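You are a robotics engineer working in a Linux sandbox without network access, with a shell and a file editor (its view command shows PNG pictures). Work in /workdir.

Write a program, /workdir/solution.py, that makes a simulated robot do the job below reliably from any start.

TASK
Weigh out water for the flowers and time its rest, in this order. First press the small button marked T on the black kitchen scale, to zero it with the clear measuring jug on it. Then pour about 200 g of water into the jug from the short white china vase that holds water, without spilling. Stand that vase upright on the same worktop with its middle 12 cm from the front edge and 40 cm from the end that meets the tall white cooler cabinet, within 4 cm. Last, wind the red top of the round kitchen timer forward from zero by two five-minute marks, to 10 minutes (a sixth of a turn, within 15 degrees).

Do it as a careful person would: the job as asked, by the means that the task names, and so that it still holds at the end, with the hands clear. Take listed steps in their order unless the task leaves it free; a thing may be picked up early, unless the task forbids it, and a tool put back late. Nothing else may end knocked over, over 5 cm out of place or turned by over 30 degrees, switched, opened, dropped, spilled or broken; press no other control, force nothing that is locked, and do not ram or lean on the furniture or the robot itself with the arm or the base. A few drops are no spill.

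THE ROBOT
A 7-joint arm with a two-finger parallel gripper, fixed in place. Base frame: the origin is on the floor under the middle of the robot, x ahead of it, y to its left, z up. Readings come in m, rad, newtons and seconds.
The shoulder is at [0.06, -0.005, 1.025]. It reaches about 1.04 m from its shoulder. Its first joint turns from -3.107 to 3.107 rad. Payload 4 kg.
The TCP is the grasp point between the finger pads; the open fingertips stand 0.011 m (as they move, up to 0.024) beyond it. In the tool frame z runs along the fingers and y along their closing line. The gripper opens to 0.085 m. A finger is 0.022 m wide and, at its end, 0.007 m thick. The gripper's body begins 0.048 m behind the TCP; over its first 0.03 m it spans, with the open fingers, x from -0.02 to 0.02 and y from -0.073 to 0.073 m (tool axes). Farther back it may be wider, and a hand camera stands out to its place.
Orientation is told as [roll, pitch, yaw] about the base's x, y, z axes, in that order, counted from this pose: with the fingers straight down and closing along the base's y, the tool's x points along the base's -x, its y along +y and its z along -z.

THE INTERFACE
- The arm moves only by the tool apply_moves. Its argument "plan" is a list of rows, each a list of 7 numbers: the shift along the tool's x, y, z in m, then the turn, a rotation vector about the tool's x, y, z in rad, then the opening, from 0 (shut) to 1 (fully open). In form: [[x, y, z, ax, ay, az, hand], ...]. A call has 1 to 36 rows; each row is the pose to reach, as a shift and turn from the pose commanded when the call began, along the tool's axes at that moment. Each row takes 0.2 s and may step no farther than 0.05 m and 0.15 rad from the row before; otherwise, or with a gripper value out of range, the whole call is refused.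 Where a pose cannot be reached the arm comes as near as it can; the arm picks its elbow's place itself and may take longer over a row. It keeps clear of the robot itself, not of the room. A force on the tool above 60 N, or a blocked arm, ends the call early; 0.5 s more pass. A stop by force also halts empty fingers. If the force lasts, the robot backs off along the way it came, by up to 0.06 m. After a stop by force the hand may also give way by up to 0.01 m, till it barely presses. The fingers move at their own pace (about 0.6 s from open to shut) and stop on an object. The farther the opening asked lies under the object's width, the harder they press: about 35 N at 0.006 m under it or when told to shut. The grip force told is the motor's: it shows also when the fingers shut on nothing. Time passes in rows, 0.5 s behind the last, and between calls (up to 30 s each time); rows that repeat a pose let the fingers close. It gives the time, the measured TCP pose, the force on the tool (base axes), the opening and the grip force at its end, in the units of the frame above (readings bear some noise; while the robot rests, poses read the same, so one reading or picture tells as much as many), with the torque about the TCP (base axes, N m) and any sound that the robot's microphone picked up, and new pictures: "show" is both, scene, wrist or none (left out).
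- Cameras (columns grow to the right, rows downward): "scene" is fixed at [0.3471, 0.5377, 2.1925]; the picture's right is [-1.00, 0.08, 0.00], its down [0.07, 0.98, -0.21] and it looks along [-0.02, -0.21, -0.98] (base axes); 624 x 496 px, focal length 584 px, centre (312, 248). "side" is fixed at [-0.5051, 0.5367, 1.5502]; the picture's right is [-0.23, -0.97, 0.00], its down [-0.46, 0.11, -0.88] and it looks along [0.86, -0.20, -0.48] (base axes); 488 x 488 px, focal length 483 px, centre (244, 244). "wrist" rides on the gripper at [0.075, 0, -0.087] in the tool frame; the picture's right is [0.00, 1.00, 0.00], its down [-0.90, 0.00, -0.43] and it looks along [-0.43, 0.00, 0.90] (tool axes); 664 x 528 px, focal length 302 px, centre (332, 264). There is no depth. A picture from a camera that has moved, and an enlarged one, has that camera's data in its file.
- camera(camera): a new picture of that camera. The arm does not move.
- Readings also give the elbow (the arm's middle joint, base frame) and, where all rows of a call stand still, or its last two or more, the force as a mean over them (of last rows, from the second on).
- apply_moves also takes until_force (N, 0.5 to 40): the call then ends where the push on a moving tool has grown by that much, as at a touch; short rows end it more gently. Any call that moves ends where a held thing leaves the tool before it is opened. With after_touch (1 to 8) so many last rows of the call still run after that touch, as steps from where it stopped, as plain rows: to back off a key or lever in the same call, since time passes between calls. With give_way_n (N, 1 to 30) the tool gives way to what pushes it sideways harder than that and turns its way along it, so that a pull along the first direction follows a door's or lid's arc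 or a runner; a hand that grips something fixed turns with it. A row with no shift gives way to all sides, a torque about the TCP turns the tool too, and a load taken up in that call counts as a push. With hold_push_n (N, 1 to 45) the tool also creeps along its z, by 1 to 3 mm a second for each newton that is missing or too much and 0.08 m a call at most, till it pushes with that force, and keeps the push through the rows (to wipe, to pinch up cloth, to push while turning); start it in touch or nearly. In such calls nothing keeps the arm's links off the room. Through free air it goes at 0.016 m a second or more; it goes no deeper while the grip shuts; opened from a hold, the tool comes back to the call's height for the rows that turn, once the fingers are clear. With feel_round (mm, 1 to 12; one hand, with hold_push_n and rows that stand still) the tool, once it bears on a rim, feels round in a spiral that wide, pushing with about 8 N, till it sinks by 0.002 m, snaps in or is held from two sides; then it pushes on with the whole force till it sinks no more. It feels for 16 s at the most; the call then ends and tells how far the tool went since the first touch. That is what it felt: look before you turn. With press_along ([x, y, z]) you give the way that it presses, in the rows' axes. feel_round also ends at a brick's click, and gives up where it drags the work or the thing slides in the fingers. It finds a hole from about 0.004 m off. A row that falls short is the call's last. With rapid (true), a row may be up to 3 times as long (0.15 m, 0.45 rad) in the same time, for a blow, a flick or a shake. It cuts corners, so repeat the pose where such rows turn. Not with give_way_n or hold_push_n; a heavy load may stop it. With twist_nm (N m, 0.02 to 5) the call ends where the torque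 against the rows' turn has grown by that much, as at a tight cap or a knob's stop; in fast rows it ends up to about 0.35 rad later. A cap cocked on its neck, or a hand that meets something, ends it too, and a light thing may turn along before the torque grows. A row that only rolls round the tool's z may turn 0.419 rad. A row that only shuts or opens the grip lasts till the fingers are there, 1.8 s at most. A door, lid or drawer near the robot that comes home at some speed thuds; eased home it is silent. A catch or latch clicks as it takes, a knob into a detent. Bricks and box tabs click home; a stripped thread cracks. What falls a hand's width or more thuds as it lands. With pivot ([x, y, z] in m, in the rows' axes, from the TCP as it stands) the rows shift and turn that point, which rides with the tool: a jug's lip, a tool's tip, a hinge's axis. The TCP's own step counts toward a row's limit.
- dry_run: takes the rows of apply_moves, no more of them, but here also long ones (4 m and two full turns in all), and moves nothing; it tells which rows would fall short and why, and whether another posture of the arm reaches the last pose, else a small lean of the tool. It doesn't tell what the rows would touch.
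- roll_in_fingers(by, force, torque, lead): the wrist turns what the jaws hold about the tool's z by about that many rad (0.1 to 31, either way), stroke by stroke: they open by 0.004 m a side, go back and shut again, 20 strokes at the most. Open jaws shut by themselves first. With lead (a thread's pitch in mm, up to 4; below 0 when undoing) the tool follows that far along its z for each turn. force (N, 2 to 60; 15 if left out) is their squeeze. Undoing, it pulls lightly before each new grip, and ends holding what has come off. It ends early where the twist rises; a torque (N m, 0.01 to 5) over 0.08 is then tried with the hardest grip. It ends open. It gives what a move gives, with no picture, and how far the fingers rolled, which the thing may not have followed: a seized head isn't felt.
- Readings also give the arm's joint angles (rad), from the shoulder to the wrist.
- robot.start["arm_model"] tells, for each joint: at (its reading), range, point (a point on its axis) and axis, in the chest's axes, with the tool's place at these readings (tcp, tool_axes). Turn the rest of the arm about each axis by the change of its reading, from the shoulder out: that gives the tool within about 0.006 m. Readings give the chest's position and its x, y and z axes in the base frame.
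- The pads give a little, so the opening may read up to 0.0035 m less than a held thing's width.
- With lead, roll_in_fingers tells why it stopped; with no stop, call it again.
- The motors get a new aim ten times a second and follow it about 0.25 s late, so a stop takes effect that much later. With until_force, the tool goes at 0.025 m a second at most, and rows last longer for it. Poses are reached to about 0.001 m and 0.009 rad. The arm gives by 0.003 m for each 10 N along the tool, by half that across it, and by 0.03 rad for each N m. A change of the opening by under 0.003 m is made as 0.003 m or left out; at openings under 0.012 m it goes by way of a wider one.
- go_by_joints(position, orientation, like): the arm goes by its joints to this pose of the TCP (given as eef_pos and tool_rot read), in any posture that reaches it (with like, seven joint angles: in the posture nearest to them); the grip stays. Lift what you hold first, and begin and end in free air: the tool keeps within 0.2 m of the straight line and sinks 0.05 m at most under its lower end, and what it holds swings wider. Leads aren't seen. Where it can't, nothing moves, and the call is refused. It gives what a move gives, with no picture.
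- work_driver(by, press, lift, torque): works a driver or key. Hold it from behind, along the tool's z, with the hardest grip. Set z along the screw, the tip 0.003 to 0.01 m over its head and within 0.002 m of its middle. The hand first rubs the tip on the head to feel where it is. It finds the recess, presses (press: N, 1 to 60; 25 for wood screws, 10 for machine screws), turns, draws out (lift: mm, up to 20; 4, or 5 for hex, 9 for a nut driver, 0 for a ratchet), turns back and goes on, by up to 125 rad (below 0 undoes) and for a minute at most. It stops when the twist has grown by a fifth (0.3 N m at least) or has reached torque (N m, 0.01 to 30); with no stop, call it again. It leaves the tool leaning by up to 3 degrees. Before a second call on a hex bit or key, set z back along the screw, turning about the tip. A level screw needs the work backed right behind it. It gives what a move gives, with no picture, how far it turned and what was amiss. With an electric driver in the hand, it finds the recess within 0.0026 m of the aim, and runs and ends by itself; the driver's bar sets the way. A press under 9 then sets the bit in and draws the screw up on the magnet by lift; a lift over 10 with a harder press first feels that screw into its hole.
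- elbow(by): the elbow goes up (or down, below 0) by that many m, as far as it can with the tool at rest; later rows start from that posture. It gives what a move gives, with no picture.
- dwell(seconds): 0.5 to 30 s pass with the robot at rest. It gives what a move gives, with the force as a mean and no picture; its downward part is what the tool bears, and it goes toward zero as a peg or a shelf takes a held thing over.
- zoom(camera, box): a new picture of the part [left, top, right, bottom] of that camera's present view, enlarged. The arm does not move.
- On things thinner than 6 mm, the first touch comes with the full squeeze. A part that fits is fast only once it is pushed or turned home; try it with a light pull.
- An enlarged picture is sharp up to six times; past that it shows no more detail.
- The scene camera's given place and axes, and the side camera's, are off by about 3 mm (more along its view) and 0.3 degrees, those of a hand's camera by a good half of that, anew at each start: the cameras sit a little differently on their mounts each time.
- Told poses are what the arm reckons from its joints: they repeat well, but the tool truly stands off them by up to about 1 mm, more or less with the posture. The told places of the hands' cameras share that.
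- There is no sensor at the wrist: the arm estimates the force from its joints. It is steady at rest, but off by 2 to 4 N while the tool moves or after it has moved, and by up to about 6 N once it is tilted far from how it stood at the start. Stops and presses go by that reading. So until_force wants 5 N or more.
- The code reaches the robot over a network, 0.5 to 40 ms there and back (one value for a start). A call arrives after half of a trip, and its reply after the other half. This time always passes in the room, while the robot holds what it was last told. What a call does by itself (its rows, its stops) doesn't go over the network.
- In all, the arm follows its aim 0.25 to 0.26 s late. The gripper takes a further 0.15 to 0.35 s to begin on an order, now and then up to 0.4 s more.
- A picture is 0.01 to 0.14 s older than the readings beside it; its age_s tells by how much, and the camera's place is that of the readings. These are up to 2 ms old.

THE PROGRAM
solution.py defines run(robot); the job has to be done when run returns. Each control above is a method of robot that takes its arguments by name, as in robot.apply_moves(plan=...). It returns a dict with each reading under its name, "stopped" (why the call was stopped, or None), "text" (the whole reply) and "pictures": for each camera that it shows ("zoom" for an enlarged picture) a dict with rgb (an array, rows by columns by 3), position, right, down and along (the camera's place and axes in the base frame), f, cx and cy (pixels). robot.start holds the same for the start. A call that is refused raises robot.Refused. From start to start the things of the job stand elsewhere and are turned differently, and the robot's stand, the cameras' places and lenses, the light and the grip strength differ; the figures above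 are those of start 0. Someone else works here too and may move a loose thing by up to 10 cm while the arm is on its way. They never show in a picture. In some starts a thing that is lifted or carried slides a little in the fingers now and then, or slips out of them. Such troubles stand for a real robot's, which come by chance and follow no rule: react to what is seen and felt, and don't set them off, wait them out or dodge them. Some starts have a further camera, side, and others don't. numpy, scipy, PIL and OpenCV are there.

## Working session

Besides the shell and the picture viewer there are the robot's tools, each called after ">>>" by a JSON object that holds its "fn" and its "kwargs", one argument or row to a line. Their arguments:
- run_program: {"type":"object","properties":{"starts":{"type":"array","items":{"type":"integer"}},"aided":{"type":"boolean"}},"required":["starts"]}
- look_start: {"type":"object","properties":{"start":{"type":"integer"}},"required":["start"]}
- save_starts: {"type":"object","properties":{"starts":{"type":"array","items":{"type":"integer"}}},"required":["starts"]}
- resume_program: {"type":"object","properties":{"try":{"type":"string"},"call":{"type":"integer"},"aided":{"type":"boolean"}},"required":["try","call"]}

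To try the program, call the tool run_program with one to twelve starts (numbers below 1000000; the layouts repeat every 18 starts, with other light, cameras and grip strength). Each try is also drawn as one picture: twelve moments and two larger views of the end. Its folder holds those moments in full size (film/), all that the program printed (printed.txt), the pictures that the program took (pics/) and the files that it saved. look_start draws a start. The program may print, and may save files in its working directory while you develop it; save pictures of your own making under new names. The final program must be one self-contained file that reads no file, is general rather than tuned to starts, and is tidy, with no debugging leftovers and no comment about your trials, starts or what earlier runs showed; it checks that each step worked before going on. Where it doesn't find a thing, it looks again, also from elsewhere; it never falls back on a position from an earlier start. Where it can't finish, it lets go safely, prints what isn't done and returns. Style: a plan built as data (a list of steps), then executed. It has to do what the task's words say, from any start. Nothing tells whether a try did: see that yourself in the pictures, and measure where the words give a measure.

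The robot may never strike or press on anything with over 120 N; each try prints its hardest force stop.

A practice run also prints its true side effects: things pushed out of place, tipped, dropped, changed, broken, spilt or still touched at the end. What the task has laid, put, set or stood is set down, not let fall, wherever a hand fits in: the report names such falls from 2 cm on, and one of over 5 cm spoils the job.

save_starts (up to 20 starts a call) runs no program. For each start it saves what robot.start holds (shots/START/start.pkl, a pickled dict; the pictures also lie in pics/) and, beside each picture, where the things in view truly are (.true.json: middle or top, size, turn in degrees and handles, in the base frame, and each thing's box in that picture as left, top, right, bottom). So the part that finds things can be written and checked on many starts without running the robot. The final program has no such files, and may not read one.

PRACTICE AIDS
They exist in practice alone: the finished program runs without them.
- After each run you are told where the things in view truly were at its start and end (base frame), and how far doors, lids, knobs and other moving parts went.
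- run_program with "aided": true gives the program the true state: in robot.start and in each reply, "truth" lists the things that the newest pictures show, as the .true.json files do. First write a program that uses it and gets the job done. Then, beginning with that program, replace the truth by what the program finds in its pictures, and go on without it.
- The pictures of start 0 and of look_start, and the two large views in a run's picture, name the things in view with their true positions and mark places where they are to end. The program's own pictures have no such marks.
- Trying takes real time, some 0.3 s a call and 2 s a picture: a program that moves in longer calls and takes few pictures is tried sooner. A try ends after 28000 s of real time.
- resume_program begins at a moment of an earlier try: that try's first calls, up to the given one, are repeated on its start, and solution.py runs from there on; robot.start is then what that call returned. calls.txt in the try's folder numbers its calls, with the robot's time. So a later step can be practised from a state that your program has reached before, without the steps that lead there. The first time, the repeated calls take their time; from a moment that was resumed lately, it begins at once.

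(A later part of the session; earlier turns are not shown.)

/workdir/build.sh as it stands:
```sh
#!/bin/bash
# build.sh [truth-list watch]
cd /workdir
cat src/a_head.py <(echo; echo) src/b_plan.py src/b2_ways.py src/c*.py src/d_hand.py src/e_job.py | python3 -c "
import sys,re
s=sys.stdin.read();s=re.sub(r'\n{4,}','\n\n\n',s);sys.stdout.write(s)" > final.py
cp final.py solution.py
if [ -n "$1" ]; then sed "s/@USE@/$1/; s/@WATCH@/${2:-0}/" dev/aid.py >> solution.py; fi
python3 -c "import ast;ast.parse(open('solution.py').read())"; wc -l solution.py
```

```bash
cd /workdir; head -130 runs/009_start0/printed.txt | cut -c1-200
```

```text
     find scale scene (array([0.566, 0.198]), np.float64(-45.0)) 
     find corner scene (array([ 0.5589, -0.0212]), np.float64(-45.0)) 
  #2 go_by_joints t=9.1 tcp [-0.094 -0.085  1.131] w 0.0853 F [ 2.3  0.  -0.4] T [-0.05  0.38 -0.11] q [-0.01  0.22  0.23  1.37 -0.21  1.69 -0.14]  
  #3 go_by_joints t=14.1 tcp [-0.129  0.035  1.152] w 0.0853 F [-1.1 -0.1 -0.8] T [-0.12  0.   -0.24] q [-0.02  0.22  0.    1.33 -0.34  1.51  1.34]  
   way None cost 0.86 own 0.59 of 66 planned q [ 0.03  0.21  0.07  1.33 -0.35  1.52  1.35]
     find scale wrist (array([-0.15,  0.16]), np.float64(0.0)) 
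     find corner wrist (array([0., 0.]), np.float64(0.0)) 
     find timer scene [-0.7284  0.2364] 
  #6 apply_moves t=17.4 tcp [-0.129  0.035  1.152] w 0.0 F [-1.1 -0.1 -0.8] T [-0.12  0.   -0.23] q [-0.02  0.22  0.    1.33 -0.34  1.51  1.34]  
  #7 go_by_joints t=21.6 tcp [-0.169  0.03   1.19 ] w 0.0 F [ 0.3 -0.2 -0.1] T [-0.22  0.01 -0.07] q [ 0.08  0.08  0.07  1.39 -0.38  1.49  0.24]  
  #8 go_by_joints t=26.4 tcp [-0.095  0.034  1.125] w 0.0 F [-1.1  1.2 -0.5] T [-0.31 -0.05 -0.29] q [-0.16  0.13 -0.11  1.57 -0.34  1.17 -1.17]  
   way (330, 25) cost 1.69 own 0.30 of 42 planned q [-0.2   0.13 -0.16  1.56 -0.32  1.17 -1.18]
     find scale wrist (array([-0.15,  0.16]), np.float64(0.0)) 
  #10 apply_moves t=28.8 tcp [-0.095  0.063  0.964] w 0.0 F [ 0.9 -0.7  1.5] T [-0.04  0.27  0.02] q [-0.16  0.32 -0.19  1.88 -0.39  0.67 -1.05]  
  #11 apply_moves t=31.1 tcp [-0.095  0.064  0.954] w 0.0 F [0.1 0.3 3.5] T [-0.25  0.19 -0.21] q [-0.16  0.33 -0.19  1.89 -0.4   0.64 -1.03] stopped in row 9: the force on the tool changed by as much
  #12 apply_moves t=33.6 tcp [-0.095  0.035  1.124] w 0.0 F [ 0.5  0.2 -3.4] T [ 0.07 -0.02 -0.03] q [-0.17  0.13 -0.13  1.56 -0.33  1.18 -1.18]  
  #13 go_by_joints t=37.6 tcp [-0.08  -0.005  1.193] w 0.0 F [ 0.8  0.2 -2.1] T [ 0.    0.27 -0.08] q [-0.14  0.05 -0.04  1.42 -0.26  1.35 -0.13]  
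  #14 go_by_joints t=42.5 tcp [-0.13   0.035  1.152] w 0.0 F [ 0.4 -1.3  0. ] T [ 0.03  0.11 -0.03] q [ 0.02  0.22  0.05  1.33 -0.35  1.52  1.35]  
   way None cost 0.77 own 0.59 of 70 planned q [ 0.03  0.21  0.07  1.33 -0.35  1.52  1.35]
     find scale wrist (array([-0.15,  0.16]), np.float64(0.0)) 
     find jug wrist [-0.1498  0.1777] 
     display scene 0
     find vase scene [-0.5184  0.131 ] 
  #18 apply_moves t=44.7 tcp [-0.13   0.035  1.152] w 0.042 F [ 0.5 -1.3 -0.1] T [ 0.04  0.12 -0.04] q [ 0.02  0.22  0.05  1.33 -0.35  1.52  1.35]  
   pours 3.5s [(np.float64(3.35), (40, 15)), (np.float64(3.63), (40, 0)), (np.float64(3.77), (40, 0))]
  #19 go_by_joints t=52.2 tcp [-0.35   0.141  1.206] w 0.042 F [ 2.1 -1.7 -0.5] T [ 0.15  0.36 -0.06] q [ 0.42  0.3  -0.35  1.03 -0.05  1.63  0.62]  
  #20 go_by_joints t=55.9 tcp [-0.474  0.132  1.125] w 0.042 F [ 2.2 -0.6 -0.8] T [-0.11  0.35 -0.1 ] q [ 0.61  0.47 -0.67  1.09  0.23  1.64 -0.4 ]  
   way 0 cost 4.30 own 0.36 of 14 planned q [ 0.58  0.48 -0.71  1.09  0.26  1.65 -0.42]
     find timer wrist [-0.7284  0.2364] 
     find vase wrist [-0.5184  0.131 ] 
  #22 apply_moves t=57.0 tcp [-0.474  0.13   1.105] w 0.042 F [ 1.2 -0.2  1.7] T [-0.06  0.15 -0.08] q [ 0.59  0.47 -0.66  1.16  0.23  1.58 -0.41]  
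     find vase wrist [-0.5184  0.131 ] 
  #24 apply_moves t=60.4 tcp [-0.475  0.131  1.055] w 0.042 F [0.3 0.2 0.9] T [-0.19  0.15  0.03] q [ 0.58  0.48 -0.65  1.3   0.24  1.43 -0.42]  
  #25 apply_moves t=61.6 tcp [-0.474  0.131  1.055] w 0.0132 F [ 0.1 -0.6  0. ] T [-0.1   0.14  0.07] q [ 0.58  0.48 -0.65  1.3   0.24  1.43 -0.42]  
  #26 apply_moves t=62.7 tcp [-0.474  0.131  1.055] w 0.0063 F [ 0.6 -0.5 -0.2] T [-0.16  0.08 -0.09] q [ 0.58  0.48 -0.65  1.3   0.24  1.43 -0.42]  
  #27 apply_moves t=64.0 tcp [-0.474  0.13   1.073] w 0.0063 F [ 0.2 -0.4 -8.8] T [-0.26 -0.11 -0.15] q [ 0.59  0.48 -0.65  1.25  0.23  1.49 -0.41]  
     in hand [-0.0003 -0.0004  0.0003] tilt 0 cmd 0.5 [0.927, 1.088]
  #29 apply_moves t=67.6 tcp [-0.315  0.09   1.073] w 0.0061 F [ 0.5 -0.4 -8.9] T [-0.18 -0.14 -0.17] q [ 0.18  0.37 -0.65  1.4   0.17  1.45 -0.03]  
     in hand [-0.0008 -0.0005 -0.0027] tilt 0 cmd 0.3 [0.925, 1.086]
   pours 0.3s [(np.float64(3.64), (40, 0))]
  #31 apply_moves t=73.2 tcp [-0.07   0.042  1.226] w 0.0061 F [ 0.7  1.7 -8. ] T [-0.1   0.24 -0.31] q [ 0.14  0.24 -0.48  1.24  0.74  1.56  0.22]  
     in hand [-0.0015 -0.0002 -0.0019] tilt 39 cmd 40.0 [1.041, 1.249]
  #33 apply_moves t=76.3 tcp [-0.07   0.178  1.225] w 0.0061 F [ 0.8 -0.8 -8.2] T [ 0.11  0.3  -0.16] q [ 0.4   0.61 -0.47  0.67  0.93  1.78  0.27]  
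     in hand [-0.001  -0.0006 -0.0018] tilt 39 cmd 39.9 [1.04, 1.249]
  #35 apply_moves t=77.1 tcp [-0.07   0.178  1.226] w 0.0061 F [ 0.8 -0.9 -8.1] T [ 0.13  0.31 -0.16] q [ 0.4   0.61 -0.47  0.67  0.93  1.78  0.27]  
     in hand [-0.0013 -0.0003 -0.0018] tilt 39 cmd 39.9 [1.04, 1.249]
  #37 dwell t=79.7 tcp [-0.07   0.178  1.226] w 0.0061 F [ 0.8 -1.  -8.2] T [ 0.12  0.31 -0.15] q [ 0.4   0.61 -0.47  0.67  0.93  1.78  0.27]  
     display scene 0
  #39 apply_moves t=82.9 tcp [-0.075  0.178  1.216] w 0.0061 F [ 1.3  0.4 -8. ] T [ 0.05  0.22 -0.3 ] q [ 0.43  0.57 -0.45  0.84  0.99  1.7   0.16]  
  #40 dwell t=85.4 tcp [-0.075  0.178  1.216] w 0.0061 F [ 1.4  0.5 -8.2] T [ 0.05  0.22 -0.32] q [ 0.43  0.57 -0.45  0.84  0.99  1.7   0.16]  
     display scene 0
  #42 apply_moves t=88.6 tcp [-0.081  0.178  1.21 ] w 0.0061 F [ 1.2 -0.3 -7.7] T [ 0.31  0.36 -0.32] q [ 0.47  0.54 -0.42  0.98  1.06  1.65  0.05]  
  #43 dwell t=91.1 tcp [-0.081  0.178  1.21 ] w 0.0061 F [ 1.6 -0.2 -7.5] T [ 0.32  0.38 -0.36] q [ 0.47  0.54 -0.42  0.98  1.06  1.65  0.05]  
     display scene None
     display side 0
  #46 apply_moves t=95.5 tcp [-0.089  0.178  1.206] w 0.0061 F [ 1.6  0.3 -9.4] T [ 0.22  0.46 -0.32] q [ 0.52  0.53 -0.39  1.09  1.14  1.63 -0.06]  
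  #47 dwell t=98.1 tcp [-0.089  0.178  1.206] w 0.0061 F [ 1.7  0.4 -9.6] T [ 0.21  0.45 -0.33] q [ 0.52  0.53 -0.39  1.09  1.14  1.63 -0.06]  
     display scene None
     display side 0
  #50 apply_moves t=101.7 tcp [-0.096  0.177  1.201] w 0.0061 F [ 1.9 -0.5 -6.9] T [ 0.42  0.6  -0.32] q [ 0.58  0.53 -0.36  1.18  1.23  1.62 -0.16]  
  #51 dwell t=104.2 tcp [-0.096  0.177  1.201] w 0.0061 F [ 1.8 -0.4 -6.8] T [ 0.43  0.6  -0.32] q [ 0.58  0.53 -0.36  1.18  1.23  1.62 -0.16]  
     display scene 4
  #53 apply_moves t=107.3 tcp [-0.105  0.177  1.197] w 0.0061 F [ 2.8 -0.2 -8.4] T [ 0.24  0.55 -0.49] q [ 0.64  0.54 -0.33  1.27  1.31  1.64 -0.27]  
  #54 dwell t=109.9 tcp [-0.104  0.177  1.198] w 0.0061 F [ 2.1  0.  -7.3] T [ 0.2   0.54 -0.44] q [ 0.64  0.54 -0.33  1.27  1.31  1.64 -0.26]  
     display scene 95
  #56 apply_moves t=112.8 tcp [-0.113  0.177  1.193] w 0.0061 F [ 2.1  0.2 -7.2] T [ 0.26  0.46 -0.31] q [ 0.69  0.56 -0.3   1.34  1.38  1.66 -0.36]  
  #57 dwell t=115.4 tcp [-0.113  0.177  1.193] w 0.0061 F [ 2.1  0.2 -6.9] T [ 0.23  0.44 -0.31] q [ 0.69  0.56 -0.3   1.33  1.38  1.67 -0.36]  
     display scene 188
  #59 apply_moves t=116.8 tcp [-0.113  0.178  1.193] w 0.0061 F [ 0.9 -0.1 -7.3] T [ 0.05  0.22 -0.35] q [ 0.69  0.57 -0.3   1.33  1.39  1.67 -0.35]  
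  #60 dwell t=119.3 tcp [-0.113  0.178  1.193] w 0.0061 F [ 1.  -0.1 -7. ] T [ 0.06  0.21 -0.33] q [ 0.69  0.57 -0.3   1.33  1.39  1.67 -0.35]  
     display scene 205
  #62 apply_moves t=123.7 tcp [-0.07   0.178  1.226] w 0.0061 F [ 1.3  0.3 -7.5] T [ 0.02  0.19 -0.31] q [ 0.41  0.6  -0.44  0.68  0.91  1.77  0.27]  
     in hand [-0.0013  0.     -0.0014] tilt 39 cmd 40.2 [1.041, 1.25]
  #64 apply_moves t=125.2 tcp [-0.069  0.178  1.226] w 0.0061 F [ 1.6  0.2 -7.2] T [ 0.05  0.26 -0.35] q [ 0.41  0.6  -0.43  0.68  0.91  1.77  0.27]  
     in hand [-0.0015 -0.0002 -0.0013] tilt 39 cmd 40.2 [1.041, 1.25]
  #66 apply_moves t=128.1 tcp [-0.07   0.042  1.226] w 0.0061 F [ 1.   0.  -5.5] T [ 0.13  0.32 -0.19] q [ 0.12  0.24 -0.52  1.23  0.74  1.57  0.22]  
     in hand [-0.0011 -0.0005 -0.002 ] tilt 39 cmd 39.9 [1.042, 1.25]
  #68 apply_moves t=133.5 tcp [-0.315  0.09   1.073] w 0.0061 F [ 2.1 -1.3 -4.7] T [-0.1   0.15 -0.05] q [ 0.18  0.36 -0.64  1.4   0.16  1.44 -0.03]  
     in hand [-0.001  -0.0009 -0.0027] tilt 0 cmd 0.1 [0.925, 1.086]
     display scene 203
The scale shows 203 g.
  #71 apply_moves t=135.6 tcp [-0.356  0.12   1.072] w 0.0061 F [ 2.3 -0.5 -5.2] T [-0.23  0.15 -0.06] q [ 0.3   0.43 -0.67  1.32  0.21  1.47 -0.16]  
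     in hand [-0.0002 -0.0009 -0.0023] tilt 0 cmd 0.1 [0.924, 1.085]
  #73 apply_moves t=136.3 tcp [-0.356  0.12   1.073] w 0.0061 F [ 2.3 -0.7 -5.1] T [-0.22  0.15 -0.05] q [ 0.3   0.43 -0.67  1.32  0.21  1.47 -0.16]  
     in hand [-0.0005 -0.001  -0.0028] tilt 0 cmd 0.1 [0.925, 1.086]
  #75 apply_moves t=139.2 tcp [-0.355  0.12   1.058] w 0.0061 F [ 1.5  0.3 -3.3] T [-0.35  0.12 -0.07] q [ 0.3   0.44 -0.66  1.36  0.21  1.43 -0.16] stopped in row 11: the force on the tool changed by
  #76 apply_moves t=140.6 tcp [-0.356  0.12   1.058] w 0.0128 F [ 2.   0.7 -0.2] T [-0.21  0.29 -0.02] q [ 0.3   0.44 -0.66  1.36  0.21  1.43 -0.16]  
  #77 apply_moves t=141.9 tcp [-0.356  0.12   1.058] w 0.0428 F [ 2.   0.7 -0.3] T [-0.2   0.28 -0.01] q [ 0.3   0.44 -0.66  1.36  0.21  1.43 -0.16]  
  #78 apply_moves t=144.0 tcp [-0.356  0.12   1.125] w 0.0428 F [ 1.9 -0.1 -1.2] T [-0.01  0.33 -0.27] q [ 0.33  0.42 -0.66  1.16  0.2   1.63 -0.14]  
     find vase wrist [-0.4003  0.119 ] 
The vase stands 0.1 cm from its place.
     find timer scene [-0.7284  0.2364] 
  #81 apply_moves t=146.0 tcp [-0.356  0.12   1.125] w 0.0848 F [ 1.8 -0.2 -1.3] T [-0.02  0.33 -0.28] q [ 0.33  0.42 -0.66  1.16  0.2   1.63 -0.14]  
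  #82 go_by_joints t=148.7 tcp [-0.347  0.139  1.23 ] w 0.0848 F [ 1.1 -1.7 -2.1] T [0.16 0.02 0.01] q [ 0.11  0.38 -1.25  1.1   0.66  1.66 -0.4 ]  
  #83 go_by_joints t=150.4 tcp [-0.479  0.129  1.147] w 0.0848 F [ 2.5 -0.6 -0.9] T [-0.05  0.37  0.12] q [ 0.14  0.51 -1.63  1.51  0.92  1.43 -0.75]  
  #84 go_by_joints t=152.2 tcp [-0.618  0.044  1.125] w 0.0848 F [ 1.8  0.5 -0.8] T [-0.07  0.26  0.03] q [ 0.16  0.67 -2.05  1.92  1.2   1.23 -1.12]  
   way None cost 0.69 own 0.31 of 134 planned q [ 0.2   0.72 -2.07  1.92  1.24  1.28 -1.14]
  #88 go_by_joints t=157.3 tcp [-0.703  0.222  1.125] w 0.0848 F [ 1.2 -2.6  0.7] T [ 0.16  0.22 -0.03] q [ 0.67  0.98 -1.7   1.01  1.08  1.44  0.02]  
   way (120, 30) cost 1.07 own 0.60 of 28 planned q [ 0.69  1.01 -1.76  1.01  1.15  1.48  0.01]
     find timer wrist [-0.7284  0.2364] 
     find timer wrist [-0.7284  0.2364] 
  #90 apply_moves t=159.3 tcp [-0.703  0.222  1.011] w 0.0848 F [ 0.8 -0.4  1.4] T [-0.18  0.14 -0.26] q [ 0.59  1.09 -1.61  1.31  1.16  1.2  -0.1 ]  
     find timer wrist [-0.7284  0.2364] 
  #92 apply_moves t=162.5 tcp [-0.725  0.234  0.967] w 0.0848 F [ 2.5 -0.9  1.1] T [-0.1   0.41  0.02] q [ 0.64  1.16 -1.55  1.3   1.22  1.14 -0.12]  
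  #93 apply_moves t=163.8 tcp [-0.725  0.234  0.969] w 0.0615 F [ 2.3 -1.1  0.6] T [0.02 0.49 0.12] q [ 0.64  1.15 -1.55  1.3   1.22  1.14 -0.12]  
  #94 apply_moves t=165.6 tcp [-0.725  0.234  0.969] w 0.0615 F [ 2.8 -3.1 13.1] T [-0.11  0.57  0.12] q [ 0.63  1.15 -1.55  1.31  1.22  1.13 -0.12]  
  #95 apply_moves t=170.7 tcp [-0.729  0.232  0.969] w 0.0615 F [ 3.1 -1.1 13.5] T [-0.17  0.2   0.07] q [ 1.01  0.92 -1.09  1.28  1.34  1.27 -1.41]  
  #96 apply_moves t=172.2 tcp [-0.729  0.232  0.969] w 0.0848 F [ 2.1 -1.   0. ] T [0.06 0.3  0.05] q [ 1.01  0.91 -1.09  1.28  1.33  1.26 -1.41]  
  #97 apply_moves t=174.8 tcp [-0.729  0.207  1.116] w 0.0848 F [-1.  -0.6 -2.2] T [ 0.22 -0.19 -0.03] q [ 1.08  0.77 -1.16  1.    1.19  1.53 -1.18]  
  #98 go_by_joints t=176.7 tcp [-0.656  0.192  1.179] w 0.0848 F [ 0.1  0.4 -1.5] T [ 0.04  0.06 -0.22] q [ 0.75  0.6  -1.39  1.32  1.27  1.42 -1.06]  
  #99 go_by_joints t=179.0 tcp [-0.618  0.045  1.125] w 0.0848 F [ 0.5 -0.2  0.8] T [-0.11  0.33 -0.15] q [ 0.16  0.68 -2.05  1.92  1.21  1.23 -1.11]  
   way None cost 0.66 own 0.31 of 130 planned q [ 0.2   0.72 -2.07  1.92  1.24  1.28 -1.14]
The job is done.
```

View /workdir/runs/009_start0/film.png

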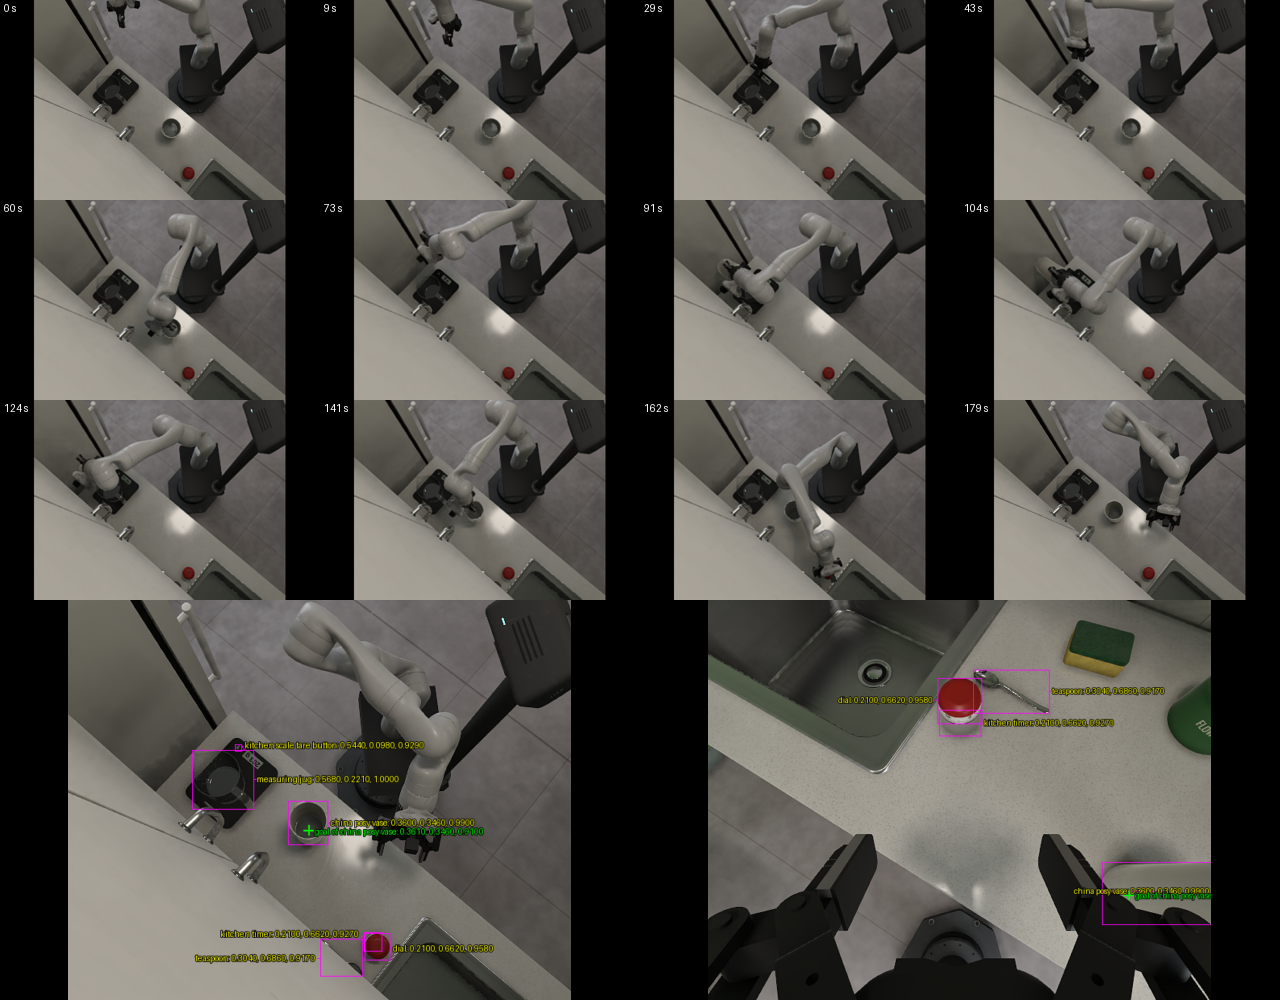

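```bash
cd /workdir; python3 - <<'E'
s=open('dev/aid.py').read()
s=s.replace("LOG=[];","""import builtins
_TR=open('trace.txt','w')
def print(*a):
    builtins.print(*a,file=_TR,flush=True)
    if not str(a[0]).startswith(' '): builtins.print(*a)
LOG=[];""")
open('dev/aid.py','w').write(s)
E
./build.sh scale,corner,jug,vase,timer,clutter 1
```

```text
1095 solution.py
```

>>> {"fn": "run_program", "kwargs": {
  "starts": [1,2,3,4,5,6,7,8,9],
  "aided": true
}}

```text
start 1: the program ran to its end; ended at 188 s after 105 calls; force stops 0; side effects: none; picture: runs/010_start1/film.png
truly, at the start (base frame, m): kitchen scale tare button middle [0.508, 0.063, 0.929], slid to -0.0 (shut 0.0, open 0.002); china posy vase middle [0.299, 0.459, 0.99], turned 110.0 degrees; measuring jug middle [0.533, 0.186, 1.0], turned 135.0 degrees; right sink unit worktop top [0.474, 0.428, 0.91], turned -45.0 degrees; dial middle [0.115, 0.46, 0.958], turned to 0.0 degrees (shut 0.0, open 355.0); kitchen scale middle [0.53, 0.163, 0.919], turned -45.0 degrees; kettle lid middle [0.771, 0.364, 1.125], turned to -0.0 degrees (shut 0.0, open 82.0); kettle middle [0.744, 0.357, 1.024], turned -165.0 degrees; top sink unit drawer middle [0.469, 0.344, 0.787], slid to 0.0 (shut 0.0, open 0.475)
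truly, at the end (base frame, m): kitchen scale tare button middle [0.508, 0.063, 0.929], slid to -0.0 (shut 0.0, open 0.002); china posy vase middle [0.324, 0.312, 0.99], turned -159.0 degrees; measuring jug middle [0.533, 0.186, 1.0], turned 135.0 degrees; right sink unit worktop top [0.474, 0.428, 0.91], turned -45.0 degrees; dial middle [0.115, 0.46, 0.958], turned to 60.1 degrees (shut 0.0, open 355.0); kitchen timer middle [0.115, 0.46, 0.927], turned 11.0 degrees
truly, parts that move: kitchen scale tare button slides from 0 (shut) to 2 (open) mm: -0 at the start, -0 to 1.3 on the way, -0 at the end; dial turns from 0 (shut) to 355 (open) degrees: 0 at the start, 0 to 61.3 on the way, 60.1 at the end; kettle lid turns from 0 (shut) to 82 (open) degrees: -0 at the start, -0 to -0 on the way, -0 at the end; top sink unit drawer slides from 0 (shut) to 475 (open) mm: 0 at the start, 0 to 0 on the way, 0 at the end; second sink unit drawer slides from 0 (shut) to 475 (open) mm: 0 at the start, 0 to 0 on the way, 0 at the end; kettle switch turns from 0 (shut) to 14 (open) degrees: 0 at the start, 0 to 0 on the way, 0 at the end
The scale shows 206 g.
The vase stands 0.1 cm from its place.
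The job is done.

start 2: the program ran to its end; ended at 189 s after 108 calls; force stops 0; side effects: spilled 6 ml or g; something was spilt; picture: runs/010_start2/film.png
truly, at the start (base frame, m): kitchen scale tare button middle [0.579, 0.134, 0.929], slid to -0.0 (shut 0.0, open 0.002); china posy vase middle [0.393, 0.559, 0.99], turned 151.0 degrees; measuring jug middle [0.603, 0.256, 1.0], turned 135.0 degrees; right sink unit worktop top [0.545, 0.499, 0.91], turned -45.0 degrees; dial middle [0.218, 0.578, 0.958], turned to 0.0 degrees (shut 0.0, open 355.0); kitchen scale middle [0.601, 0.233, 0.919], turned -45.0 degrees
truly, at the end (base frame, m): kitchen scale tare button middle [0.579, 0.134, 0.929], slid to -0.0 (shut 0.0, open 0.002); china posy vase middle [0.398, 0.385, 0.99], turned 177.0 degrees; measuring jug middle [0.603, 0.256, 1.0], turned 135.0 degrees; right sink unit worktop top [0.545, 0.499, 0.91], turned -45.0 degrees; dial middle [0.219, 0.579, 0.958], turned to 60.1 degrees (shut 0.0, open 355.0); kitchen timer middle [0.219, 0.579, 0.927], turned 153.0 degrees
truly, parts that move: kitchen scale tare button slides from 0 (shut) to 2 (open) mm: -0 at the start, -0 to 1.1 on the way, -0 at the end; dial turns from 0 (shut) to 355 (open) degrees: 0 at the start, 0 to 61.6 on the way, 60.1 at the end; kettle lid turns from 0 (shut) to 82 (open) degrees: -0 at the start, -0 to -0 on the way, -0 at the end; top sink unit drawer slides from 0 (shut) to 475 (open) mm: 0 at the start, 0 to 0 on the way, 0 at the end; second sink unit drawer slides from 0 (shut) to 475 (open) mm: 0 at the start, 0 to 0 on the way, 0 at the end; kettle switch turns from 0 (shut) to 14 (open) degrees: 0 at the start, 0 to 0 on the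 way, 0 at the end
The scale shows 209 g.
The vase stands 0.4 cm from its place.
The job is done.

start 3: the program ran to its end; ended at 165 s after 100 calls; force stops 0; side effects: none; picture: runs/010_start3/film.png
truly, at the start (base frame, m): kitchen scale tare button middle [0.544, 0.098, 0.929], slid to -0.0 (shut 0.0, open 0.002); china posy vase middle [0.288, 0.472, 0.99], turned -32.0 degrees; measuring jug middle [0.568, 0.221, 1.0], turned 135.0 degrees; right sink unit worktop top [0.509, 0.464, 0.91], turned -45.0 degrees; dial middle [0.317, 0.793, 0.958], turned to 0.0 degrees (shut 0.0, open 355.0); kitchen scale middle [0.566, 0.198, 0.919], turned -45.0 degrees; kettle lid middle [0.806, 0.399, 1.125], turned to -0.0 degrees (shut 0.0, open 82.0); kettle middle [0.779, 0.392, 1.024], turned -165.0 degrees; top sink unit drawer middle [0.504, 0.379, 0.787], slid to 0.0 (shut 0.0, open 0.475)
truly, at the end (base frame, m): kitchen scale tare button middle [0.544, 0.098, 0.929], slid to -0.0 (shut 0.0, open 0.002); china posy vase middle [0.359, 0.346, 0.99], turned 0.0 degrees; measuring jug middle [0.568, 0.221, 1.0], turned 135.0 degrees; right sink unit worktop top [0.509, 0.464, 0.91], turned -45.0 degrees; dial middle [0.317, 0.796, 0.958], turned to 61.5 degrees (shut 0.0, open 355.0); teaspoon middle [0.304, 0.686, 0.917], turned 135.0 degrees; kitchen timer middle [0.317, 0.796, 0.927], turned -63.0 degrees; vase cupboard light button middle [0.278, 0.759, 1.406], slid to -0.0 (shut 0.0, open 0.002); sponge middle [0.467, 0.721, 0.926]; lid middle [0.58, 0.552, 0.998], turned -45.0 degrees
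truly, parts that move: kitchen scale tare button slides from 0 (shut) to 2 (open) mm: -0 at the start, -0 to 1.1 on the way, -0 at the end; dial turns from 0 (shut) to 355 (open) degrees: 0 at the start, 0 to 62.9 on the way, 61.5 at the end; kettle lid turns from 0 (shut) to 82 (open) degrees: -0 at the start, -0 to -0 on the way, -0 at the end; top sink unit drawer slides from 0 (shut) to 475 (open) mm: 0 at the start, 0 to 0 on the way, 0 at the end; second sink unit drawer slides from 0 (shut) to 475 (open) mm: 0 at the start, 0 to 0 on the way, 0 at the end; kettle switch turns from 0 (shut) to 14 (open) degrees: 0 at the start, 0 to 0 on the way, 0 at the end; vase cupboard light button slides from 0 (shut) to 2 (open) mm: -0 at the start, -0 to -0 on the way, -0 at the end; tap lever turns from 0 (shut) to 40 (open) degrees: -0 at the start, -0 to -0 on the way, -0 at the end
The scale shows 205 g.
The vase stands 0.2 cm from its place.
The job is done.

start 4: the program ran to its end; ended at 226 s after 129 calls; force stops 0; side effects: none; picture: runs/010_start4/film.png
truly, at the start (base frame, m): kitchen scale tare button middle [0.544, 0.098, 0.929], slid to -0.0 (shut 0.0, open 0.002); china posy vase middle [0.287, 0.426, 0.99], turned 145.0 degrees; measuring jug middle [0.568, 0.221, 1.0], turned 135.0 degrees; right sink unit worktop top [0.509, 0.464, 0.91], turned -45.0 degrees; dial middle [0.243, 0.59, 0.958], turned to 0.0 degrees (shut 0.0, open 355.0); kitchen scale middle [0.566, 0.198, 0.919], turned -45.0 degrees; kettle lid middle [0.806, 0.399, 1.125], turned to -0.0 degrees (shut 0.0, open 82.0)
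truly, at the end (base frame, m): kitchen scale tare button middle [0.544, 0.098, 0.929], slid to -0.0 (shut 0.0, open 0.002); china posy vase middle [0.362, 0.347, 0.99], turned 145.0 degrees; measuring jug middle [0.568, 0.221, 1.0], turned 135.0 degrees; right sink unit worktop top [0.509, 0.464, 0.91], turned -45.0 degrees; dial middle [0.241, 0.592, 0.958], turned to 115.7 degrees (shut 0.0, open 355.0); kitchen timer middle [0.241, 0.592, 0.927], turned 121.0 degrees; teaspoon middle [0.304, 0.686, 0.917], turned 135.0 degrees; sponge middle [0.467, 0.721, 0.926]; lid middle [0.58, 0.552, 0.998], turned -45.0 degrees; flower food tin middle [0.58, 0.552, 0.95], turned -45.0 degrees
truly, parts that move: kitchen scale tare button slides from 0 (shut) to 2 (open) mm: -0 at the start, -0 to 1.2 on the way, -0 at the end; dial turns from 0 (shut) to 355 (open) degrees: 0 at the start, 0 to 116.6 on the way, 115.7 at the end; kettle lid turns from 0 (shut) to 82 (open) degrees: -0 at the start, -0 to -0 on the way, -0 at the end; top sink unit drawer slides from 0 (shut) to 475 (open) mm: 0 at the start, 0 to 0 on the way, 0 at the end; second sink unit drawer slides from 0 (shut) to 475 (open) mm: 0 at the start, 0 to 0 on the way, 0 at the end; kettle switch turns from 0 (shut) to 14 (open) degrees: 0 at the start, 0 to 0 on the way, 0 at the end
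The scale shows 206 g.
The vase stands 0.1 cm from its place.
Could not wind the timer: there is no clear way for the arm.
Could not wind the timer: there is no clear way for the arm.
Could not wind the timer: there is no clear way for the arm.
Could not wind the timer: there is no clear way for the arm.
Could not wind the timer: there is no clear way for the arm.
Not done: wind the timer.

start 5: the program ran to its end; ended at 178 s after 105 calls; force stops 0; side effects: none; picture: runs/010_start5/film.png
truly, at the start (base frame, m): kitchen scale tare button middle [0.579, 0.063, 0.929], slid to -0.0 (shut 0.0, open 0.002); china posy vase middle [0.32, 0.383, 0.99], turned -44.0 degrees; measuring jug middle [0.603, 0.186, 1.0], turned 135.0 degrees; right sink unit worktop top [0.545, 0.428, 0.91], turned -45.0 degrees; dial middle [0.187, 0.507, 0.958], turned to 0.0 degrees (shut 0.0, open 355.0); kitchen scale middle [0.601, 0.163, 0.919], turned -45.0 degrees; flower cooler door middle [0.86, -0.297, 0.956], turned to 0.0 degrees (shut 0.0, open 112.0)
truly, at the end (base frame, m): kitchen scale tare button middle [0.579, 0.063, 0.929], slid to -0.0 (shut 0.0, open 0.002); china posy vase middle [0.394, 0.31, 0.99], turned -76.0 degrees; measuring jug middle [0.603, 0.186, 1.0], turned 135.0 degrees; right sink unit worktop top [0.545, 0.428, 0.91], turned -45.0 degrees; dial middle [0.187, 0.507, 0.958], turned to 61.0 degrees (shut 0.0, open 355.0); kitchen timer middle [0.187, 0.507, 0.927], turned 137.0 degrees
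truly, parts that move: kitchen scale tare button slides from 0 (shut) to 2 (open) mm: -0 at the start, -0 to 1.1 on the way, -0 at the end; dial turns from 0 (shut) to 355 (open) degrees: 0 at the start, 0 to 62 on the way, 61 at the end; flower cooler door turns from 0 (shut) to 112 (open) degrees: 0 at the start, 0 to 0 on the way, 0 at the end; kettle lid turns from 0 (shut) to 82 (open) degrees: -0 at the start, -0 to -0 on the way, -0 at the end; top sink unit drawer slides from 0 (shut) to 475 (open) mm: 0 at the start, 0 to 0 on the way, 0 at the end; second sink unit drawer slides from 0 (shut) to 475 (open) mm: 0 at the start, 0 to 0 on the way, 0 at the end; kettle switch turns from 0 (shut) to 14 (open) degrees: 0 at the start, 0 to 0 on the way, 0 at the end
The scale shows 204 g.
The vase stands 0.2 cm from its place.
The job is done.

start 6: the program ran to its end; ended at 0 s after 1 calls; force stops 0; side effects: none; picture: runs/010_start6/film.png
truly, at the start (base frame, m): kitchen scale tare button middle [0.579, 0.063, 0.929], slid to -0.0 (shut 0.0, open 0.002); china posy vase middle [0.356, 0.431, 0.99], turned -124.0 degrees; measuring jug middle [0.603, 0.186, 1.0], turned 135.0 degrees; right sink unit worktop top [0.545, 0.428, 0.91], turned -45.0 degrees; dial middle [0.274, 0.616, 0.958], turned to 0.0 degrees (shut 0.0, open 355.0); kitchen scale middle [0.601, 0.163, 0.919], turned -45.0 degrees
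truly, at the end (base frame, m): kitchen scale tare button middle [0.579, 0.063, 0.929], slid to -0.0 (shut 0.0, open 0.002); china posy vase middle [0.356, 0.431, 0.99], turned -124.0 degrees; measuring jug middle [0.603, 0.186, 1.0], turned 135.0 degrees; right sink unit worktop top [0.545, 0.428, 0.91], turned -45.0 degrees; dial middle [0.274, 0.616, 0.958], turned to 0.0 degrees (shut 0.0, open 355.0); kitchen scale middle [0.601, 0.163, 0.919], turned -45.0 degrees
truly, parts that move: kitchen scale tare button slides from 0 (shut) to 2 (open) mm: -0 at the start, -0 to -0 on the way, -0 at the end; dial turns from 0 (shut) to 355 (open) degrees: 0 at the start, 0 to 0 on the way, 0 at the end
Could not find the scale on its worktop: there is no clear way for the arm.
Could not find the scale on its worktop: there is no clear way for the arm.
Could not find the scale on its worktop: there is no clear way for the arm.
Not done: find the scale on its worktop; zero the scale; pour the water; stand the vase in its place; wind the timer.

start 7: the program ran to its end; ended at 226 s after 145 calls; force stops 0; side effects: none; picture: runs/010_start7/film.png
truly, at the start (base frame, m): kitchen scale tare button middle [0.454, -0.265, 0.929], slid to -0.0 (shut 0.0, open 0.002); china posy vase middle [0.539, 0.163, 0.99], turned 66.0 degrees; measuring jug middle [0.558, -0.195, 1.0], turned 90.0 degrees; right sink unit worktop top [0.688, 0.018, 0.91], turned -90.0 degrees; dial middle [0.588, 0.357, 0.958], turned to 0.0 degrees (shut 0.0, open 355.0); kitchen scale middle [0.54, -0.21, 0.919], turned -90.0 degrees; top sink unit drawer middle [0.625, -0.039, 0.787], slid to 0.0 (shut 0.0, open 0.475); lid middle [0.8, 0.03, 0.998], turned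 -90.0 degrees
truly, at the end (base frame, m): kitchen scale tare button middle [0.454, -0.265, 0.929], slid to -0.0 (shut 0.0, open 0.002); china posy vase middle [0.5, 0.042, 0.99], turned 57.0 degrees; measuring jug middle [0.568, -0.19, 1.0], turned 83.0 degrees; right sink unit worktop top [0.688, 0.018, 0.91], turned -90.0 degrees; dial middle [0.589, 0.359, 0.958], turned to 58.4 degrees (shut 0.0, open 355.0); kitchen timer middle [0.589, 0.359, 0.927], turned 106.0 degrees; teaspoon middle [0.7, 0.32, 0.917], turned 90.0 degrees
truly, parts that move: kitchen scale tare button slides from 0 (shut) to 2 (open) mm: -0 at the start, -0 to 1.2 on the way, -0 at the end; dial turns from 0 (shut) to 355 (open) degrees: 0 at the start, 0 to 59.8 on the way, 58.4 at the end; top sink unit drawer slides from 0 (shut) to 475 (open) mm: 0 at the start, 0 to 0 on the way, 0 at the end; kettle lid turns from 0 (shut) to 82 (open) degrees: -0 at the start, -0 to -0 on the way, -0 at the end; second sink unit drawer slides from 0 (shut) to 475 (open) mm: 0 at the start, 0 to 0 on the way, 0 at the end; kettle switch turns from 0 (shut) to 14 (open) degrees: 0 at the start, 0 to 0 on the way, 0 at the end; right vase cupboard door turns from 0 (shut) to 108 (open) degrees: 0 at the start, 0 to 0 on the way, 0 at the end
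The scale shows 201 g.
Could not stand the vase in its place: the vase stands off its place.
The vase stands 0.2 cm from its place.
The job is done.

start 8: the program ran to its end; ended at 162 s after 95 calls; force stops 0; side effects: none; picture: runs/010_start8/film.png
truly, at the start (base frame, m): kitchen scale tare button middle [0.544, 0.169, 0.929], slid to -0.0 (shut 0.0, open 0.002); china posy vase middle [0.318, 0.539, 0.99], turned 132.0 degrees; measuring jug middle [0.568, 0.292, 1.0], turned 135.0 degrees; right sink unit worktop top [0.509, 0.534, 0.91], turned -45.0 degrees; dial middle [0.472, 0.517, 0.958], turned to 0.0 degrees (shut 0.0, open 355.0); kitchen scale middle [0.566, 0.269, 0.919], turned -45.0 degrees
truly, at the end (base frame, m): kitchen scale tare button middle [0.544, 0.169, 0.929], slid to -0.0 (shut 0.0, open 0.002); china posy vase middle [0.361, 0.419, 0.99], turned -163.0 degrees; measuring jug middle [0.568, 0.292, 1.0], turned 135.0 degrees; right sink unit worktop top [0.509, 0.534, 0.91], turned -45.0 degrees; dial middle [0.472, 0.517, 0.958], turned to 60.4 degrees (shut 0.0, open 355.0); kitchen scale middle [0.566, 0.269, 0.919], turned -45.0 degrees; kitchen timer middle [0.472, 0.517, 0.927], turned 66.0 degrees; top sink unit drawer middle [0.504, 0.45, 0.787], slid to 0.0 (shut 0.0, open 0.475); lid middle [0.58, 0.622, 0.998], turned -45.0 degrees; flower food tin middle [0.58, 0.622, 0.95], turned -45.0 degrees; kettle middle [0.779, 0.463, 1.024], turned -165.0 degrees; kettle lid middle [0.806, 0.47, 1.125], turned to -0.0 degrees (shut 0.0, open 82.0); kettle switch middle [0.731, 0.55, 0.948], turned to 0.0 degrees (shut 0.0, open 14.0)
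truly, parts that move: kitchen scale tare button slides from 0 (shut) to 2 (open) mm: -0 at the start, -0 to 1.2 on the way, -0 at the end; dial turns from 0 (shut) to 355 (open) degrees: 0 at the start, 0 to 61.8 on the way, 60.4 at the end; kettle lid turns from 0 (shut) to 82 (open) degrees: -0 at the start, -0 to -0 on the way, -0 at the end; top sink unit drawer slides from 0 (shut) to 475 (open) mm: 0 at the start, 0 to 0 on the way, 0 at the end; kettle switch turns from 0 (shut) to 14 (open) degrees: 0 at the start, 0 to 0 on the way, 0 at the end; second sink unit drawer slides from 0 (shut) to 475 (open) mm: 0 at the start, 0 to 0 on the way, 0 at the end
The scale shows 204 g.
The vase stands 0.2 cm from its place.
The job is done.

start 9: the program ran to its end; ended at 208 s after 121 calls; force stops 1, the hardest at 60 N; side effects: dirty vase tipped; spilled 331 ml or g; something was spilt; picture: runs/010_start9/film.png
truly, at the start (base frame, m): kitchen scale tare button middle [0.579, 0.063, 0.929], slid to -0.0 (shut 0.0, open 0.002); china posy vase middle [0.416, 0.513, 0.99], turned -83.0 degrees; measuring jug middle [0.603, 0.186, 1.0], turned 135.0 degrees; right sink unit worktop top [0.545, 0.428, 0.91], turned -45.0 degrees; dial middle [0.503, 0.379, 0.958], turned to 0.0 degrees (shut 0.0, open 355.0); kitchen scale middle [0.601, 0.163, 0.919], turned -45.0 degrees; kitchen timer middle [0.503, 0.379, 0.927], turned -91.0 degrees
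truly, at the end (base frame, m): kitchen scale tare button middle [0.579, 0.063, 0.929], slid to -0.0 (shut 0.0, open 0.002); china posy vase middle [0.366, 0.234, 0.954], turned -132.0 degrees; measuring jug middle [0.599, 0.19, 1.0], turned 135.0 degrees; right sink unit worktop top [0.545, 0.428, 0.91], turned -45.0 degrees; dial middle [0.503, 0.379, 0.958], turned to 0.0 degrees (shut 0.0, open 355.0); kitchen timer middle [0.503, 0.379, 0.927], turned -91.0 degrees; kitchen scale middle [0.601, 0.163, 0.919], turned -45.0 degrees; top sink unit drawer middle [0.54, 0.344, 0.787], slid to 0.0 (shut 0.0, open 0.475); lid middle [0.615, 0.516, 0.998], turned -45.0 degrees; flower food tin middle [0.615, 0.516, 0.95], turned -45.0 degrees
truly, parts that move: kitchen scale tare button slides from 0 (shut) to 2 (open) mm: -0 at the start, -0 to 1.3 on the way, -0 at the end; dial turns from 0 (shut) to 355 (open) degrees: 0 at the start, 0 to 0 on the way, 0 at the end; kettle lid turns from 0 (shut) to 82 (open) degrees: -0 at the start, -0 to -0 on the way, -0 at the end; top sink unit drawer slides from 0 (shut) to 475 (open) mm: 0 at the start, 0 to 0 on the way, 0 at the end; second sink unit drawer slides from 0 (shut) to 475 (open) mm: 0 at the start, 0 to 0 on the way, 0 at the end; kettle switch turns from 0 (shut) to 14 (open) degrees: 0 at the start, 0 to 0 on the way, 0 at the end
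Could not pour the water: a move fell short.
While letting go: a move was stopped: stopped in row 2: the force on the tool passed its limit at 60 N (the readings are from after the stop); the commanded pose is now the measured one.
Could not pour the water: the fingers missed the vase's wall.
While letting go: the vase has left the fingers.
Could not pour the water: the fingers missed the vase's wall.
Could not pour the water: the fingers missed the vase's wall.
Could not pour the water: the fingers missed the vase's wall.
Not done: pour the water; stand the vase in its place; wind the timer.
```

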